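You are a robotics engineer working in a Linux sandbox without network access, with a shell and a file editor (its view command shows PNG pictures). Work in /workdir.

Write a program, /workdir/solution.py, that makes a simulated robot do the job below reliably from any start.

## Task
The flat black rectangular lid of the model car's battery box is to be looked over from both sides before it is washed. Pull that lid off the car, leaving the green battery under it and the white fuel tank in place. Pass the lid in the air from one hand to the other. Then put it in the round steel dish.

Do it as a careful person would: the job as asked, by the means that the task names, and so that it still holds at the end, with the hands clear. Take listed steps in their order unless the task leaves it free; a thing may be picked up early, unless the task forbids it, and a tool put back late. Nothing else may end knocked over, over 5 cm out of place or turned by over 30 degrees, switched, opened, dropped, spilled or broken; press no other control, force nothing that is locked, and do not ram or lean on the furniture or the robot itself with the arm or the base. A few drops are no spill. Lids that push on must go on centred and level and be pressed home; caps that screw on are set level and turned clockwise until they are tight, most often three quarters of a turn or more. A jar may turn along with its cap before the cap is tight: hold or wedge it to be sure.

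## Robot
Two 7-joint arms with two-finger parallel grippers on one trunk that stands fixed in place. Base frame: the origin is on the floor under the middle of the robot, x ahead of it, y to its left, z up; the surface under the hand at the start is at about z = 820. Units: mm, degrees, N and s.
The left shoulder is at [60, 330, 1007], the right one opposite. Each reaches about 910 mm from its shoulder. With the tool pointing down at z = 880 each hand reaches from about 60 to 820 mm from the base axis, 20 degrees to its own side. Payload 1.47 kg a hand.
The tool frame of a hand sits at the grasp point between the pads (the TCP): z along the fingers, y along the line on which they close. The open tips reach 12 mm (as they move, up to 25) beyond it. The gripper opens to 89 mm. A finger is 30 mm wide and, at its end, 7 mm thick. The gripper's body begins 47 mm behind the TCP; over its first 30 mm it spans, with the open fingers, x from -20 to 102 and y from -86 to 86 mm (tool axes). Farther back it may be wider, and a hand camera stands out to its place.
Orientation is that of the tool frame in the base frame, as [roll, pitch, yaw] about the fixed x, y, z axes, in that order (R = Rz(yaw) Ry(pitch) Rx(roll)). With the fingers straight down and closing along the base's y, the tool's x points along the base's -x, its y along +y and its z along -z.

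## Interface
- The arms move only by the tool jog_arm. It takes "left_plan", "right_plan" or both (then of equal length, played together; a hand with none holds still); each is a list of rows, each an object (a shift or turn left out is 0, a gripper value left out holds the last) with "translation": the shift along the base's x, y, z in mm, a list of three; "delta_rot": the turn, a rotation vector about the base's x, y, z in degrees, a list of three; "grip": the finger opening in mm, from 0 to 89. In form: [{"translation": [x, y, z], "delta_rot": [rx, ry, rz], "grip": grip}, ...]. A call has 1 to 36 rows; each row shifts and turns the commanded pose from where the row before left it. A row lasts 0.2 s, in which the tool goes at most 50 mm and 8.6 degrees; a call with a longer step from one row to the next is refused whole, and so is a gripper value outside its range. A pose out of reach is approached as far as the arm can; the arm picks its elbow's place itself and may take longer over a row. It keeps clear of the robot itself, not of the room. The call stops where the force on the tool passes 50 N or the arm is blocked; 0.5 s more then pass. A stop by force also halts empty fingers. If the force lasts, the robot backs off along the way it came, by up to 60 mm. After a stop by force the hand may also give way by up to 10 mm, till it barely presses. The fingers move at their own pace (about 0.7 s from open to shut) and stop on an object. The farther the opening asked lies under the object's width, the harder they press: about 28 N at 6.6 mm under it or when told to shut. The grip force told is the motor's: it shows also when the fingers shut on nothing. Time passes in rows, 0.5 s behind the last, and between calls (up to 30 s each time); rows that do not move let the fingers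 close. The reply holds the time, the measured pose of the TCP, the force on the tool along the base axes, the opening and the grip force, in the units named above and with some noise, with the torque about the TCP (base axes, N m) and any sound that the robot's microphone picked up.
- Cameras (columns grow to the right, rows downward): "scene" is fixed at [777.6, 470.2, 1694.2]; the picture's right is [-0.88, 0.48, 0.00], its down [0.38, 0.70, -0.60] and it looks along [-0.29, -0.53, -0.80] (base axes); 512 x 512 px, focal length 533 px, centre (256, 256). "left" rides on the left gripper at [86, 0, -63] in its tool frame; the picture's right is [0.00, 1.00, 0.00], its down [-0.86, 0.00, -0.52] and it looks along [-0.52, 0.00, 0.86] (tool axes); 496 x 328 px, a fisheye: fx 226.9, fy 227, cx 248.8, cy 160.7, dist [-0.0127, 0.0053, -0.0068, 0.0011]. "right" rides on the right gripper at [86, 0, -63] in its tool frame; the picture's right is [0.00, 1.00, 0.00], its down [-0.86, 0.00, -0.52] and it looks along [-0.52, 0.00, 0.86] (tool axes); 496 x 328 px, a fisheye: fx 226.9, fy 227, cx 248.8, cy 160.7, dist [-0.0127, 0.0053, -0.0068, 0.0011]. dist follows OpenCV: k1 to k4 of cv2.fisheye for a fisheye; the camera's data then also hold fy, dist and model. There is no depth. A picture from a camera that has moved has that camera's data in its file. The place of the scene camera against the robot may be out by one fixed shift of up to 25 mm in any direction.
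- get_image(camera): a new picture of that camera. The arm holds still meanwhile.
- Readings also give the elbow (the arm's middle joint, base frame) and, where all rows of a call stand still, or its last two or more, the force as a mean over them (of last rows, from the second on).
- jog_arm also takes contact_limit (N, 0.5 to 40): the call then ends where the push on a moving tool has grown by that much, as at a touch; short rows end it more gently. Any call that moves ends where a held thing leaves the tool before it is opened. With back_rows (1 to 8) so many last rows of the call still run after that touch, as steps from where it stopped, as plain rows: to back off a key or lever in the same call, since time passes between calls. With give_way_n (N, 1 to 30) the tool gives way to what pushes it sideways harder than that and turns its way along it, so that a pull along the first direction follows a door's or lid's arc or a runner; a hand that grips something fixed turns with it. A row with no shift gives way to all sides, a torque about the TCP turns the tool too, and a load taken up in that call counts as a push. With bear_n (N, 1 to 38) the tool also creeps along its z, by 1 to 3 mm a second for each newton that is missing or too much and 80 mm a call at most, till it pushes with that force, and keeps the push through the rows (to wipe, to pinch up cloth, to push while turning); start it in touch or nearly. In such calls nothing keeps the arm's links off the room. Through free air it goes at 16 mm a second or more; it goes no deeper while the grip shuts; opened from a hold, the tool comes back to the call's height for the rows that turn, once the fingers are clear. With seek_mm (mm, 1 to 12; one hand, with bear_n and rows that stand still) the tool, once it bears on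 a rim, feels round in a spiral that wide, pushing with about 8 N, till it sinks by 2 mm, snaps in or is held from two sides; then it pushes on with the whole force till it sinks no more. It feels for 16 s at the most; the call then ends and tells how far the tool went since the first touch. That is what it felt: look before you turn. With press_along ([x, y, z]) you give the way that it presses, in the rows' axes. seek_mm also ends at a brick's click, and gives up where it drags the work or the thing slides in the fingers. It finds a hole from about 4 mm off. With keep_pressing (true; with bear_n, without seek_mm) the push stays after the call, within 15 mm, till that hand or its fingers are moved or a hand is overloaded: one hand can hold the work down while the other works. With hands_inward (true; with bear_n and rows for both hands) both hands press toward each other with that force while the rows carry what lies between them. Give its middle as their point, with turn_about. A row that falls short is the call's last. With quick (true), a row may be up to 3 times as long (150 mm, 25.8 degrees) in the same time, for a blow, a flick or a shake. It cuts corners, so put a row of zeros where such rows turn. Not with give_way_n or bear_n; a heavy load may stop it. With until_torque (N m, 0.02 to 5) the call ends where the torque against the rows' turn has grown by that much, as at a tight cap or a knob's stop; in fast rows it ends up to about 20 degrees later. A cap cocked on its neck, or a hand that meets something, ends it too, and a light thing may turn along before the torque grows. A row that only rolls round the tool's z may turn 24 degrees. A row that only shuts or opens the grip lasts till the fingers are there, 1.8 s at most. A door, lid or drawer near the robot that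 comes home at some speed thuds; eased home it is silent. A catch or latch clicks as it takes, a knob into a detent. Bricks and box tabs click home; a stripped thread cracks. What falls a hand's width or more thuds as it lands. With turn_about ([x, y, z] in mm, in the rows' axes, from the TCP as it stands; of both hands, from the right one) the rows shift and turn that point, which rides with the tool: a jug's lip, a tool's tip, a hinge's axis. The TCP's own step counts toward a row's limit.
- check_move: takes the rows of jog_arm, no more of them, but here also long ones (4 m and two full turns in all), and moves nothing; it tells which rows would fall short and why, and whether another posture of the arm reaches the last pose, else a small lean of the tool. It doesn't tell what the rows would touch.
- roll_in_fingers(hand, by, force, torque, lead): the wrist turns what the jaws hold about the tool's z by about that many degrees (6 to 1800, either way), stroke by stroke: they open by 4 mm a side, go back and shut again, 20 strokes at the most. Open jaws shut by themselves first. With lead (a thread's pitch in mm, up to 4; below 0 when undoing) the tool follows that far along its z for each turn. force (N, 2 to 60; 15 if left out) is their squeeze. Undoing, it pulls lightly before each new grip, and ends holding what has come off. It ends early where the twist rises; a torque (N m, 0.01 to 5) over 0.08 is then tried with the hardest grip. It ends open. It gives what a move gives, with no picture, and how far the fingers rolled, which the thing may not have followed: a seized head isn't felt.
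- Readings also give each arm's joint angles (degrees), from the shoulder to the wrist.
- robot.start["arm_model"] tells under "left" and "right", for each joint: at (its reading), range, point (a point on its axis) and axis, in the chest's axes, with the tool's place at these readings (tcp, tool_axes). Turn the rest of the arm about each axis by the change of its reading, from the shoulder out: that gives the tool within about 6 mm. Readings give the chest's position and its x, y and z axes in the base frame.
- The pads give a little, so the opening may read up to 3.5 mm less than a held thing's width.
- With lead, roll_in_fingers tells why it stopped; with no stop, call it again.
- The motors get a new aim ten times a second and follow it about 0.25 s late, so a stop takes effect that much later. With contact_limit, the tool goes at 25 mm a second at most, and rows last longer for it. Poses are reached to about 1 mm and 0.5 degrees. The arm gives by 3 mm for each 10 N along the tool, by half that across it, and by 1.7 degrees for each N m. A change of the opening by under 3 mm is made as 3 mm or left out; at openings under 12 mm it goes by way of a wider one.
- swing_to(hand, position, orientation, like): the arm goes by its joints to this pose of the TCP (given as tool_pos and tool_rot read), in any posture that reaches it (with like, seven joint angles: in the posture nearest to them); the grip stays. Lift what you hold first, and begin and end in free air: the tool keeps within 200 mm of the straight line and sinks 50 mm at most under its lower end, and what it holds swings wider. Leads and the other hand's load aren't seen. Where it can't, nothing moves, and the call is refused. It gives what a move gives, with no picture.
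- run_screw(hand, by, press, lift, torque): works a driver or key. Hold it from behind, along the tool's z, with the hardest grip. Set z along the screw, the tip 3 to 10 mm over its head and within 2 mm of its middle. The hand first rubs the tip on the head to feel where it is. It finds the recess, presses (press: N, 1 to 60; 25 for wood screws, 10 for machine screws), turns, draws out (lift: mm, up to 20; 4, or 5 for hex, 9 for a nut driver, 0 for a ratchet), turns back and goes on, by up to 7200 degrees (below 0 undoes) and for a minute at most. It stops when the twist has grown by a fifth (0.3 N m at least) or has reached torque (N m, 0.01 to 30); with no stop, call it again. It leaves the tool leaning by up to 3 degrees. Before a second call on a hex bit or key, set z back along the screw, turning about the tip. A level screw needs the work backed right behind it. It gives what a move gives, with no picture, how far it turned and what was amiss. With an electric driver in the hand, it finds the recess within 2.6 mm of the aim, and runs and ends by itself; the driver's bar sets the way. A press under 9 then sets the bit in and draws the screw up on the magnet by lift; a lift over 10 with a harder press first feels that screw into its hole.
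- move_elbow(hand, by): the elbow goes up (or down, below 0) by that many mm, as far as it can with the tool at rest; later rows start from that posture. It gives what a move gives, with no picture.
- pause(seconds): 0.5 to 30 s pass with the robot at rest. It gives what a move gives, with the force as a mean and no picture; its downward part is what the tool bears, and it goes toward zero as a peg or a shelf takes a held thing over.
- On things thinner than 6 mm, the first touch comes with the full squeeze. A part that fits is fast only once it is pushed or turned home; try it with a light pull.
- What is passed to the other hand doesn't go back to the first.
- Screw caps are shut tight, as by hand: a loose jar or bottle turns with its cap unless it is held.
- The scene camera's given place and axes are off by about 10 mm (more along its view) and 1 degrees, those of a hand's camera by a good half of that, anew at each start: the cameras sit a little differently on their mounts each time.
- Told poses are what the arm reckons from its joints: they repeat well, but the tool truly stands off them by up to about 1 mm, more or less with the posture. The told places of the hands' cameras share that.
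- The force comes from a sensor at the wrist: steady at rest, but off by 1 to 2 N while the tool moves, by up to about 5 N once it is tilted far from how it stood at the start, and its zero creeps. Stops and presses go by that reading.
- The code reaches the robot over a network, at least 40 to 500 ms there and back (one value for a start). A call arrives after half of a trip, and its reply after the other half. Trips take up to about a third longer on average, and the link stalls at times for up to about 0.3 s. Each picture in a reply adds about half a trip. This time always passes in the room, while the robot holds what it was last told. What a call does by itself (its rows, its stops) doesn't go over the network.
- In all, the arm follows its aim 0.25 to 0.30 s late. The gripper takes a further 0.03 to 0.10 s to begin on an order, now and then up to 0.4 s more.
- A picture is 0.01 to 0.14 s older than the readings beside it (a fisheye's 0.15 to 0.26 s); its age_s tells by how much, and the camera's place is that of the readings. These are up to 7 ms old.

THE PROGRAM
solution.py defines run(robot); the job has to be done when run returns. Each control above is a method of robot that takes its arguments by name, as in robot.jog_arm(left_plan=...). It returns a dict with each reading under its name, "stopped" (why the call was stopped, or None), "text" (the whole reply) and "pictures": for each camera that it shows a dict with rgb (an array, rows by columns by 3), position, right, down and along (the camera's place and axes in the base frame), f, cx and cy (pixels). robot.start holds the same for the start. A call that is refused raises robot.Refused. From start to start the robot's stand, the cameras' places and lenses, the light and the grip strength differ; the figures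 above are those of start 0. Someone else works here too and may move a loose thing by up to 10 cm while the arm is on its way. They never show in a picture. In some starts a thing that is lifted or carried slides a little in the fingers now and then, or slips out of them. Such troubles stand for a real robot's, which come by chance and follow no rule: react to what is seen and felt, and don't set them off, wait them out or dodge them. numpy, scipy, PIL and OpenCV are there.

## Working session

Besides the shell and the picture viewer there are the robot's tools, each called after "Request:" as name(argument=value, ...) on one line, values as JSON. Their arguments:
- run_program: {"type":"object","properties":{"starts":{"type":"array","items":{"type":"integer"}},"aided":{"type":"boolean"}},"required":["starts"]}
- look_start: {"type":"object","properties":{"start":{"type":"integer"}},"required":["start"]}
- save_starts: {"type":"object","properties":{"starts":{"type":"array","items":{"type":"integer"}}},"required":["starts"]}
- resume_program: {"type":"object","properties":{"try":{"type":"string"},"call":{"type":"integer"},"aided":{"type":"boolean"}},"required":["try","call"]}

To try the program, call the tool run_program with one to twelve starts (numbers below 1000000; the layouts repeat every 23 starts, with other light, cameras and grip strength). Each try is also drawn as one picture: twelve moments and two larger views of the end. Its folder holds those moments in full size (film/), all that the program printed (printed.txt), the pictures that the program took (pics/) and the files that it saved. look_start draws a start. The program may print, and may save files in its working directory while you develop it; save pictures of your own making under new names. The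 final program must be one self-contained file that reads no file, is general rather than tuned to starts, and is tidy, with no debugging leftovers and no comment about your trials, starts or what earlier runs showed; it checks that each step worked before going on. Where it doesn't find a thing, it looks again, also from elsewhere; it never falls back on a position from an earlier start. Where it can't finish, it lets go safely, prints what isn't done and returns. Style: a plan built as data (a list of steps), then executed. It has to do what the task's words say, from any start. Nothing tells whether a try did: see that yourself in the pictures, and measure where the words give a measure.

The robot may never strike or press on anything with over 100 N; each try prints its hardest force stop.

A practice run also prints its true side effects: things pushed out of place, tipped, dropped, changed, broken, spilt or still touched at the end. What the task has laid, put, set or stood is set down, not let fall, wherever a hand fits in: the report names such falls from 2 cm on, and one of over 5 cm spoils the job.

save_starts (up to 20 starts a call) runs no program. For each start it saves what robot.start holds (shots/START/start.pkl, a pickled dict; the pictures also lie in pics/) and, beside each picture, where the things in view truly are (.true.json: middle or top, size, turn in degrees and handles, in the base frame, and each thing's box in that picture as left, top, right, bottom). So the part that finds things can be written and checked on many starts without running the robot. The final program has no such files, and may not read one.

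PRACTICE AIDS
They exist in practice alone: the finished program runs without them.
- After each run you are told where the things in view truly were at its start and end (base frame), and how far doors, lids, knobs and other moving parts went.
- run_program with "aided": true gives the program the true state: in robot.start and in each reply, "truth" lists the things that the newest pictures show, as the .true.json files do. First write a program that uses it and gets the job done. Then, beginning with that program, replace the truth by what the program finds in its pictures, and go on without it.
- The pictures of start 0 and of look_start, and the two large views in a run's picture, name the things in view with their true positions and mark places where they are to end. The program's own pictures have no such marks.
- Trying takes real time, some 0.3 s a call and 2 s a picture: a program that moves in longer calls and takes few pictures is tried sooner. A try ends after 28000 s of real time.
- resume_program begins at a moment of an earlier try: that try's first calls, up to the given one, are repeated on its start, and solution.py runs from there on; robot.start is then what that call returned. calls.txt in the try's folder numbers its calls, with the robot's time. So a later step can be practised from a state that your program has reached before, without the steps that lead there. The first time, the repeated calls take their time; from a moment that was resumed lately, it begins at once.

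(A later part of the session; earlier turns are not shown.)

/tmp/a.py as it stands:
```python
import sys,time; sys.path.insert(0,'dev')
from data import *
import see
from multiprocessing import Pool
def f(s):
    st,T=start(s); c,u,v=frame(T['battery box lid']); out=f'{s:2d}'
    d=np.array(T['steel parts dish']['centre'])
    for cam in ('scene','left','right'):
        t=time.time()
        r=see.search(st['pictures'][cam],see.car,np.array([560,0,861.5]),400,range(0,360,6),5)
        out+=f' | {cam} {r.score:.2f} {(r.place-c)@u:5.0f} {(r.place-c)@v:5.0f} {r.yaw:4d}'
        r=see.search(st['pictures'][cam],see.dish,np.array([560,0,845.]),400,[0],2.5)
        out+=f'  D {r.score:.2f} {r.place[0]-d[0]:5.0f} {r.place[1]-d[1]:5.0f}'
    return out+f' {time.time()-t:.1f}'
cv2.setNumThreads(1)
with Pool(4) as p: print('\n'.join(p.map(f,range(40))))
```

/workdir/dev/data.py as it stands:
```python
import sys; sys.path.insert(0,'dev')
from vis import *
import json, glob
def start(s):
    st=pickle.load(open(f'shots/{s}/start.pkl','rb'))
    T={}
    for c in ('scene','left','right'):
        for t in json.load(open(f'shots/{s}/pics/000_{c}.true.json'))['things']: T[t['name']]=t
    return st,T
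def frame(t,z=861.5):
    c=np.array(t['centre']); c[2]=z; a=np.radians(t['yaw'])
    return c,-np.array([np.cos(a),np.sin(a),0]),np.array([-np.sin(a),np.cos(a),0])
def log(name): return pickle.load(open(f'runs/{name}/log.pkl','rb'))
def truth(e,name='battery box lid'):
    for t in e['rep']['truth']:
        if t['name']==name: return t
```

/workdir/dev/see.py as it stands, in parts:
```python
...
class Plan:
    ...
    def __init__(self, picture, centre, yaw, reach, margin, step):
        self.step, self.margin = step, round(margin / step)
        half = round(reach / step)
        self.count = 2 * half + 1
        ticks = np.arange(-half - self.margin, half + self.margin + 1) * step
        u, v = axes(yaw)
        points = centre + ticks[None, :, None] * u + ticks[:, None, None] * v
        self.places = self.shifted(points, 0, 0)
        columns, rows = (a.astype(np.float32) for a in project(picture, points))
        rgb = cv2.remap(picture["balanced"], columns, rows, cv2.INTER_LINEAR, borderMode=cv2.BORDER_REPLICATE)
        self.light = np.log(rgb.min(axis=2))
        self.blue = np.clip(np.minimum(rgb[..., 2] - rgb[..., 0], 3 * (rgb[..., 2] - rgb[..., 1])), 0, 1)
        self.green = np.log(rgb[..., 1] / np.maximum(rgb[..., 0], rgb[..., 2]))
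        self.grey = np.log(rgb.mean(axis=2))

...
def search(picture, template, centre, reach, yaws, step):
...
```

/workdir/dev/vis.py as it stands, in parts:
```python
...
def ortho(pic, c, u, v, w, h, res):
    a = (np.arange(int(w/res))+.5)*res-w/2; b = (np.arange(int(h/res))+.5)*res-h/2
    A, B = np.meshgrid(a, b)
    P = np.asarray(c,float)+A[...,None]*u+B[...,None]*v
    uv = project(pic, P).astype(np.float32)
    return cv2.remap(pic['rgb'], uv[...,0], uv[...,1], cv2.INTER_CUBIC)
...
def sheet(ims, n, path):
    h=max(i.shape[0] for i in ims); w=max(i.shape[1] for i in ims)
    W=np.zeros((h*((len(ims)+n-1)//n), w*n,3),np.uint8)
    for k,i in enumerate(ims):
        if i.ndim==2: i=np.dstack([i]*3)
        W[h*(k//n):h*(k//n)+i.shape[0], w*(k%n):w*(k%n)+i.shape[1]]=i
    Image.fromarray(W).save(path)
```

View /workdir/view/a.png

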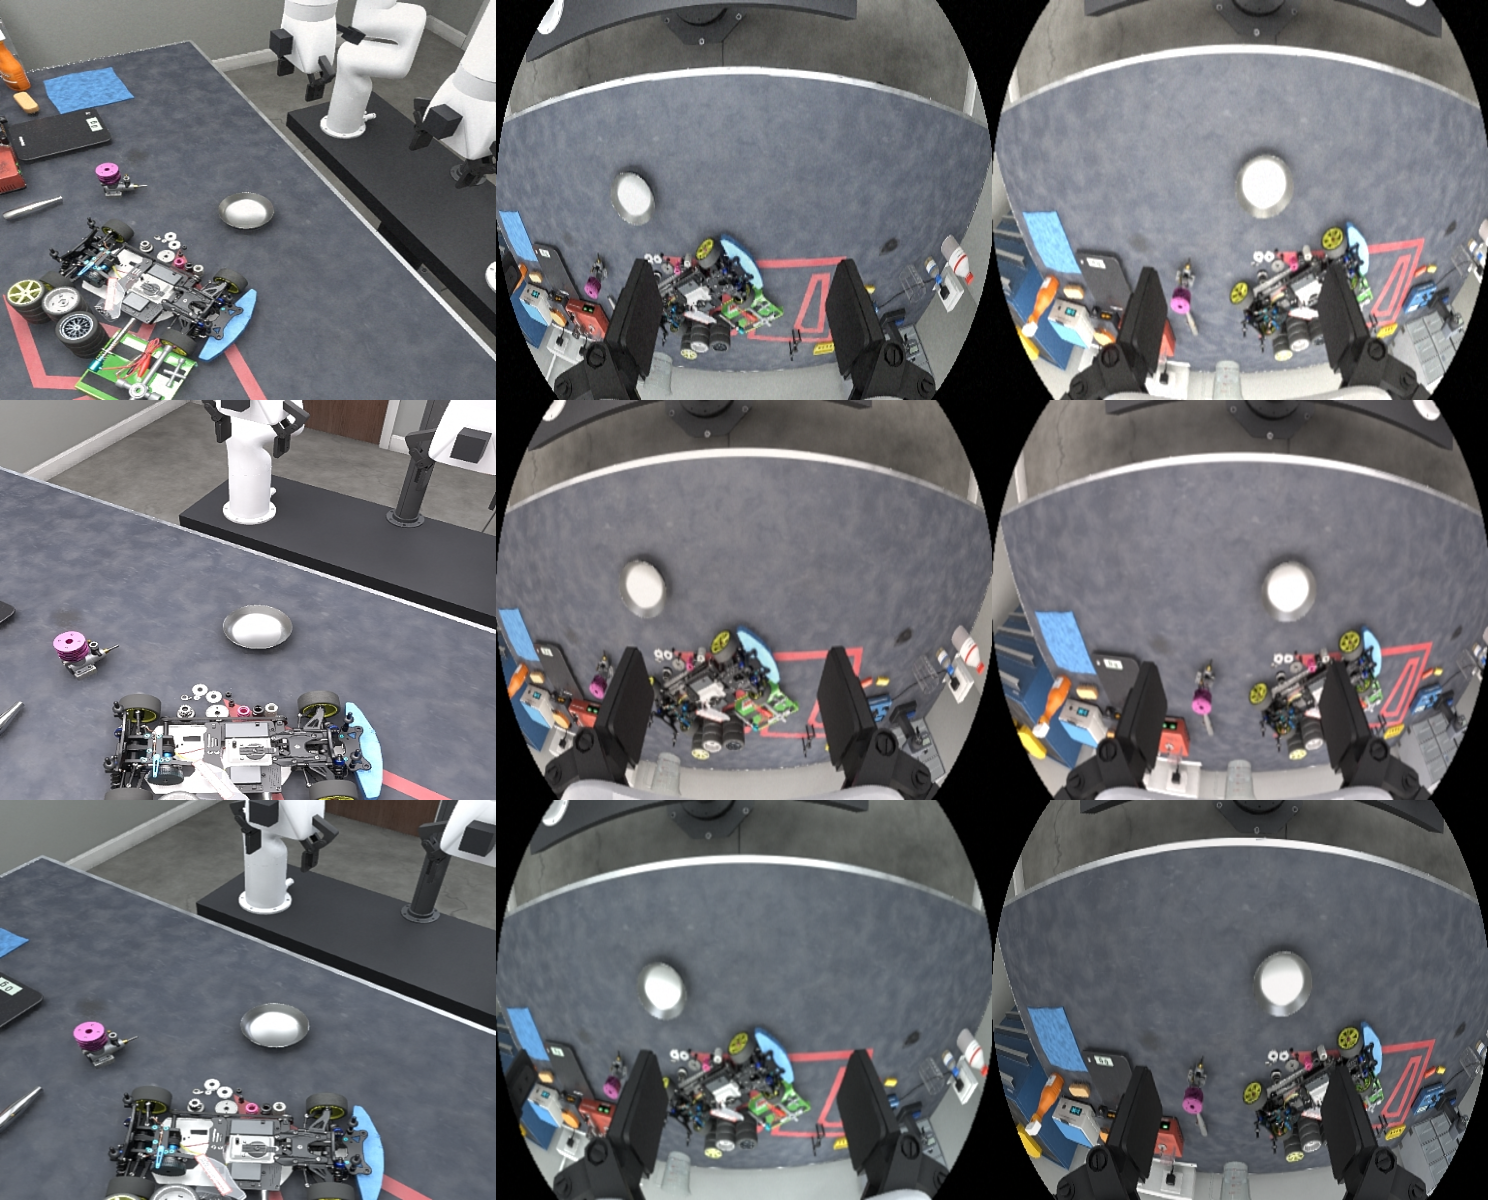

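```bash
cd /workdir; python - <<'E'
s=open('dev/see.py').read()
s=s.replace('''np.clip(np.minimum(rgb[..., 2] - rgb[..., 0], 3 * (rgb[..., 2] - rgb[..., 1])), 0, 1)''','''np.clip(2.5 * (rgb[..., 1:].min(axis=2) - rgb[..., 0]), 0, 1)''')
open('dev/see.py','w').write(s)
E
OMP_NUM_THREADS=1 python /tmp/a.py | sed -e 's/  D [^|]*//g' | awk '{print}' | head -40
cat > /tmp/b.py <<'E'
import sys; sys.path.insert(0,'dev')
from data import *
import see
for s in (14,15,16,17,18,23,26,29):
    out=f'{s}'; P=[]
    for e in log(f'012_start{s}'):
        if e['tag'] in('high','low123','low303'):
            c,u,v=frame(truth(e))
            r0=see.search(e['pic'],see.car,c,120,range(0,360,6),4)
            r=see.search(e['pic'],see.seated,c,30,range(105,141,3),1)
            r=see.search(e['pic'],see.seated,r.place,3,r.yaw+np.arange(-3,3.1,.5),1/3)
            out+=f' | {r0.score:.2f} {(r0.place-c)@u:3.0f} {(r0.place-c)@v:3.0f} {r0.yaw} > {r.score:.2f} {(r.place-c)@u:5.1f} {(r.place-c)@v:5.1f} {r.yaw:5.1f}'; P.append(np.array([(r.place-c)@u,(r.place-c)@v,r.yaw]))
    print(out,'=>',(P[1]+P[2])/2)
E
python /tmp/b.py
```

```text
 0 | scene 0.73    -7   -33  120| left 0.92     4   -12  126| right 0.92     3   -22  126
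 1 | scene 0.69    14   -26  120| left 0.87     6   -28  126| right 0.72    -9   -22  126
 2 | scene 0.62    18   -20  120| left 0.90    -3   -27  126| right 0.87    -8   -37  126
 3 | scene 0.71    14   -36  114| left 0.88     3   -18  126| right 0.85    -0   -10  132
 4 | scene 0.83    20   -35  120| left 0.95     3    -7  126| right 0.87    -8    -9  132
 5 | scene 0.69   -11   -42  120| left 0.88     8   -13  126| right 0.89    -2   -17  126
 6 | scene 0.75    -6   -12  126| left 0.90     9   -12  126| right 0.55    -7   -26  126
 7 | scene 0.68   -33   -30  126| left 0.91    -3   -17  126| right 0.80     4     4  132
 8 | scene 0.68    13   -23  126| left 0.94     8   -13  126| right 0.80   -11   -10  132
 9 | scene 0.68    15    13  120| left 0.84    -2   -12  126| right 0.86   -13   -27  126
10 | scene 0.46    35   -24  120| left 0.87     2   -27  126| right 0.80    -8   -31  126
11 | scene 0.67     8    -8  126| left 0.89    12   -28  126| right 0.85    -8   -42  126
12 | scene 0.71    14    -5  120| left 0.89     8   -12  126| right 0.86    -4   -42  126
13 | scene 0.69    33     7  114| left 0.85     3   -17  126| right 0.83    -7   -12  126
14 | scene 0.82    18     2  126| left 0.90     2   -17  126| right 0.39  -450  -321  228
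15 | scene 0.79     7   -16  120| left 0.88    11   -48  126| right 0.88    -2   -22  126
16 | scene 0.71    29    -4  120| left 0.88     8    -7  126| right 0.86     7   -17  126
17 | scene 0.62    41   -33  108| left 0.90     8   -23  126| right 0.90    -7   -22  126
18 | scene 0.72    -2    -1  120| left 0.87    -7    -6  126| right 0.39    -5   -26  120
19 | scene 0.74   -18    -2  120| left 0.66    -2   -22  126| right 0.38   -18   -26  126
20 | scene 0.53     8   -22  114| left 0.75    -3   -27  126| right 0.69   -12   -22  126
21 | scene 0.73    17   -20  114| left 0.93    -6    -2  126| right 0.32  -465  -331  240
22 | scene 0.63    26    15  120| left 0.86     3   -22  126| right 0.86    -2   -17  126
23 | scene 0.80    21    -7  120| left 0.89     8   -18  126| right 0.75    -8   -27  126
24 | scene 0.66    22   -55  114| left 0.88     7   -17  126| right 0.86     2   -27  126
25 | scene 0.72    -7   -21  120| left 0.87    14    -3  126| right 0.88     3   -22  126
26 | scene 0.67   -11   -34  108| left 0.88    14    -8  126| right 0.83    -7   -22  126
27 | scene 0.67    -7   -30  114| left 0.88    17   -23  126| right 0.84    -8   -21  126
28 | scene 0.72    43   -29  120| left 0.90    23   -23  126| right 0.90    -3   -32  126
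29 | scene 0.64    15    -5  114| left 0.87     3   -22  126| right 0.51   -22   -31  126
30 | scene 0.68   -11   -22  120| left 0.90     2    -7  126| right 0.35  -435  -332  222
31 | scene 0.64    19   -45  120| left 0.90     3    -7  126| right 0.86   -13   -37  126
32 | scene 0.79   -31    -5  126| left 0.88     9   -12  126| right 0.74    -7   -31  126
33 | scene 0.65   -19   -21  114| left 0.89     3    -7  126| right 0.85    -8   -31  126
34 | scene 0.65    17   -20  114| left 0.89     8    -8  126| right 0.86    -2   -12  126
35 | scene 0.73    15   -35  120| left 0.88    12   -22  126| right 0.88    -7   -11  126
36 | scene 0.67    -2   -23  114| left 0.84    -1     3  126| right 0.85    -2   -26  120
37 | scene 0.69     9    -6  120| left 0.93    -2    -7  126| right 0.32    -5   -36  120
38 | scene 0.70     6   -12  114| left 0.91     7   -28  126| right 0.85     3   -12  126
39 | scene 0.82   -12    -2  120| left 0.91     7   -17  126| right 0.92     2   -22  126
14 | 0.59 -20  -7 126 > 0.67   6.0   2.0 123.5 | 0.58 -24  -7 126 > 0.74   7.0  -0.7 122.5 | 0.32   5  60 300 > 0.77  -7.3  -0.0 123.5 => [ -0.17  -0.34 123.  ]
15 | 0.53 -36   2 126 > 0.65 -10.3   9.3 122.5 | 0.56 -40 -10 120 > 0.65  -7.3   6.7 122.0 | 0.26  52   5 60 > 0.56   2.7  -6.7 123.5 => [ -2.33  -0.01 122.75]
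16 | 0.64 -16  -7 126 > 0.83   2.0   2.7 124.0 | 0.61 -24  -0 132 > 0.81   2.3   3.0 123.0 | 0.35   5  60 300 > 0.84  -2.7   0.1 124.5 => [ -0.16   1.57 123.75]
17 | 0.63 -15 -13 120 > 0.76   3.3   4.3 123.5 | 0.60 -24  -5 120 > 0.76   3.0   3.7 122.5 | 0.32   9  61 300 > 0.80  -5.7  -1.0 124.5 => [ -1.33   1.33 123.5 ]
18 | 0.72  -8  -4 120 > 0.66   0.7   7.7 121.5 | 0.72  -8  -4 120 > 0.64   6.7   8.0 122.0 | 0.34 -11  59 300 > 0.68  -3.3  -3.3 123.5 => [  1.67   2.33 122.75]
23 | 0.58 -27 -13 120 > 0.81  -6.7   4.3 123.0 | 0.56 -36  -2 120 > 0.80  -7.0   3.3 122.0 | 0.31  21  57 300 > 0.84   2.7  -2.3 124.0 => [ -2.17   0.5  123.  ]
26 | 0.62 -19 -29 120 > 0.71  -2.3  -7.0 123.0 | 0.58 -29 -11 126 > 0.74  -1.3  -6.3 123.0 | 0.34   3  64 306 > 0.73  -0.0   5.7 124.0 => [ -0.67  -0.33 123.5 ]
29 | 0.57 -28   0 132 > 0.77   0.7   2.3 123.0 | 0.55 -28  -5 120 > 0.75  -0.0   2.0 122.5 | 0.27  17  57 300 > 0.74   1.3  -1.0 124.0 => [  0.67   0.5  123.25]
```

```bash
cd /workdir; cat > /tmp/b.py <<'E'
import sys,time; sys.path.insert(0,'dev')
from data import *
import see
for s in (14,15,16,17,18,23,26,29):
    out=f'{s}'; P=[]
    L=log(f'012_start{s}'); T=[truth(e) for e in L if e['tag']=='near1'][0]
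    for e in L:
        if e['tag'] in('find','near1','near2'):
            c,u,v=frame(T,828); t=time.time()
            R=[see.search(e['pic'],see.loose,c+[0,0,dz],110,range(0,180,4),1) for dz in (0,12,24,36)]
            r=max(R,key=lambda r:r.score)
            out+=f' | {np.array([q.score for q in R])} {(r.place-c)@u:5.1f} {(r.place-c)@v:5.1f} {(r.yaw-T["yaw"]+90)%180-90:5.1f}'
        if e['tag']=='dish':
            d=np.array(truth(e,'steel parts dish')['centre']); d[2]=845
            r=see.search(e['pic'],see.dish,d,130,[0],1); out+=f' D {r.score:.2f} {r.place-d}'
    print(out, round(time.time()-t,1))
for s in (1,3,4,5,6,8,9,11,12,13):
    out=f'{s}'
    for e in log(f'010_start{s}'):
        if e['tag'] in ('far','passed','over dish','end'):
            d=np.array([*{450:(450,-50)}.get(0,truth(e,'steel parts dish')['centre'][:2]),845.])
            r=see.search(e['pic'],see.dish,d,130,[0],1); out+=f' {e["tag"]} {r.score:.2f} {(r.place-d)[:2]}'
        if e['tag']=='end':
            r=see.search(e['pic'],see.loose,d-[0,0,12],40,range(0,180,4),1); out+=f' lid {r.score:.2f} {(r.place-d)[:2]}'
    print(out)
E
python /tmp/b.py
```

```text
14 | [0.43 0.27 0.14 0.07]  -7.0  -2.0   0.0 | [0.41 0.31 0.12 0.18]  -6.0  -4.0   0.0 | [0.47 0.2  0.13 0.11]   6.0   3.0   0.0 D 0.44 [-2. -1.  0.] 3.3
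15 | [0.35 0.12 0.1  0.1 ]   3.8  10.1  -1.0 | [0.42 0.1  0.11 0.12] -11.0  -2.2  -1.0 | [0.28 0.2  0.16 0.12]  14.0   1.2  -1.0 D 0.60 [-4.  1.  0.] 2.9
16 | [0.53 0.44 0.24 0.14]  -0.0  -1.0   0.0 | [0.49 0.42 0.13 0.09]  -1.0  -2.0   0.0 | [0.51 0.33 0.08 0.11]   0.0   2.0   0.0 D 0.30 [4. 4. 0.] 3.1
17 | [0.47 0.31 0.11 0.05]  -3.0  -1.9   1.0 | [0.5  0.41 0.23 0.09]  -3.1  -3.9   1.0 | [0.57 0.34 0.09 0.05]   2.1   5.0   1.0 D 0.59 [-4. -2.  0.] 3.1
18 | [0.43 0.43 0.32 0.11]   0.2  -7.0  -2.0 | [0.26 0.42 0.25 0.03]   6.1  -1.8  -2.0 | [0.39 0.49 0.21 0.  ]  -7.1   1.8  -2.0 D 0.64 [-2.  1.  0.] 3.0
23 | [0.48 0.34 0.15 0.06]   5.1   1.7   3.0 | [0.34 0.23 0.17 0.12]   5.1   1.7   3.0 | [0.1  0.05 0.05 0.11] -83.8 -32.6  11.0 D 0.35 [-2.  5.  0.] 3.4
26 | [0.55 0.43 0.33 0.15]  -3.0   6.0   0.0 | [0.48 0.35 0.13 0.12]  -4.0   4.0   0.0 | [0.42 0.23 0.03 0.08]   3.0  -7.0   0.0 D 0.55 [-1.  1.  0.] 3.3
29 | [0.08 0.09 0.11 0.12] -16.7 -13.4  14.0 | [0.09 0.11 0.12 0.12] -30.0  21.9 -30.0 | [0.05 0.08 0.15 0.04]  -1.4  -3.3 -10.0 D 0.44 [-8. -2.  0.] 3.2
1 far 0.54 [1. 0.] passed 0.28 [2. 0.] over dish 0.52 [ 0. -2.] end 0.48 [ 0. -2.] lid 0.56 [ 1.17 -4.96]
3 far 0.53 [5. 5.] passed 0.29 [81. 94.] over dish 0.50 [5. 5.] end 0.41 [4. 5.] lid 0.50 [3.96 1.14]
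4 far 0.41 [ 11. -11.] passed 0.36 [ 6. -1.] over dish 0.30 [-2.  3.] end 0.37 [   4. -130.] lid 0.46 [-0.82 -5.03]
5 far 0.35 [ 2. -3.] passed 0.34 [-106.  -67.] over dish 0.24 [-7.  0.] end 0.32 [ -11. -128.] lid 0.51 [-3.82 -5.14]
6 far 0.51 [-2.  1.] passed 0.32 [108. -37.] over dish 0.63 [ 0. -2.] end 0.64 [-1. -2.] lid 0.52 [ 0.28 -8.  ]
8 far 0.59 [-4.  3.] passed 0.33 [126.  73.] over dish 0.73 [-1.  2.] end 0.68 [-1.  2.] lid 0.59 [-1.96 -1.07]
9 far 0.46 [-7.  0.] passed 0.28 [130.  83.] over dish 0.52 [-7.  0.] end 0.40 [-7.  0.] lid 0.52 [-5.14 -3.82]
11 far 0.46 [-9.  8.] passed 0.33 [129.  77.] over dish 0.69 [-6.  6.] end 0.63 [-5.  6.] lid 0.57 [-3.93  2.14]
12 far 0.57 [-4. 10.] passed 0.30 [128. -19.] over dish 0.29 [0. 6.] end 0.32 [0. 6.] lid 0.58 [-0.93  2.03]
13 far 0.53 [-3. -7.] passed 0.32 [ -99. -124.] over dish 0.59 [-3. -7.] end 0.58 [-3. -8.] lid 0.57 [ -2.58 -12.1 ]
```

```bash
cd /workdir; cat > /tmp/b.py <<'E'
import sys,time; sys.path.insert(0,'dev')
from data import *
ims=[]
ex,ey=np.array([0,1.,0]),np.array([1.,0,0])
def add(e):
    d=np.array([*truth(e,'steel parts dish')['centre'][:2],845.])
    o=ortho(e['pic'],d,ex,ey,170,170,.68).copy(); ims.append(o)
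for s in (1,4,5,12,9,13):
    for e in log(f'010_start{s}'):
        if e['tag'] in ('far','over dish','end'): add(e)
for s in (14,16,17,23,26,29):
    for e in log(f'012_start{s}'):
        if e['tag']=='dish': add(e)
sheet(ims,6,'view/a.png')
E
python /tmp/b.py
```

```text
(no output)
```

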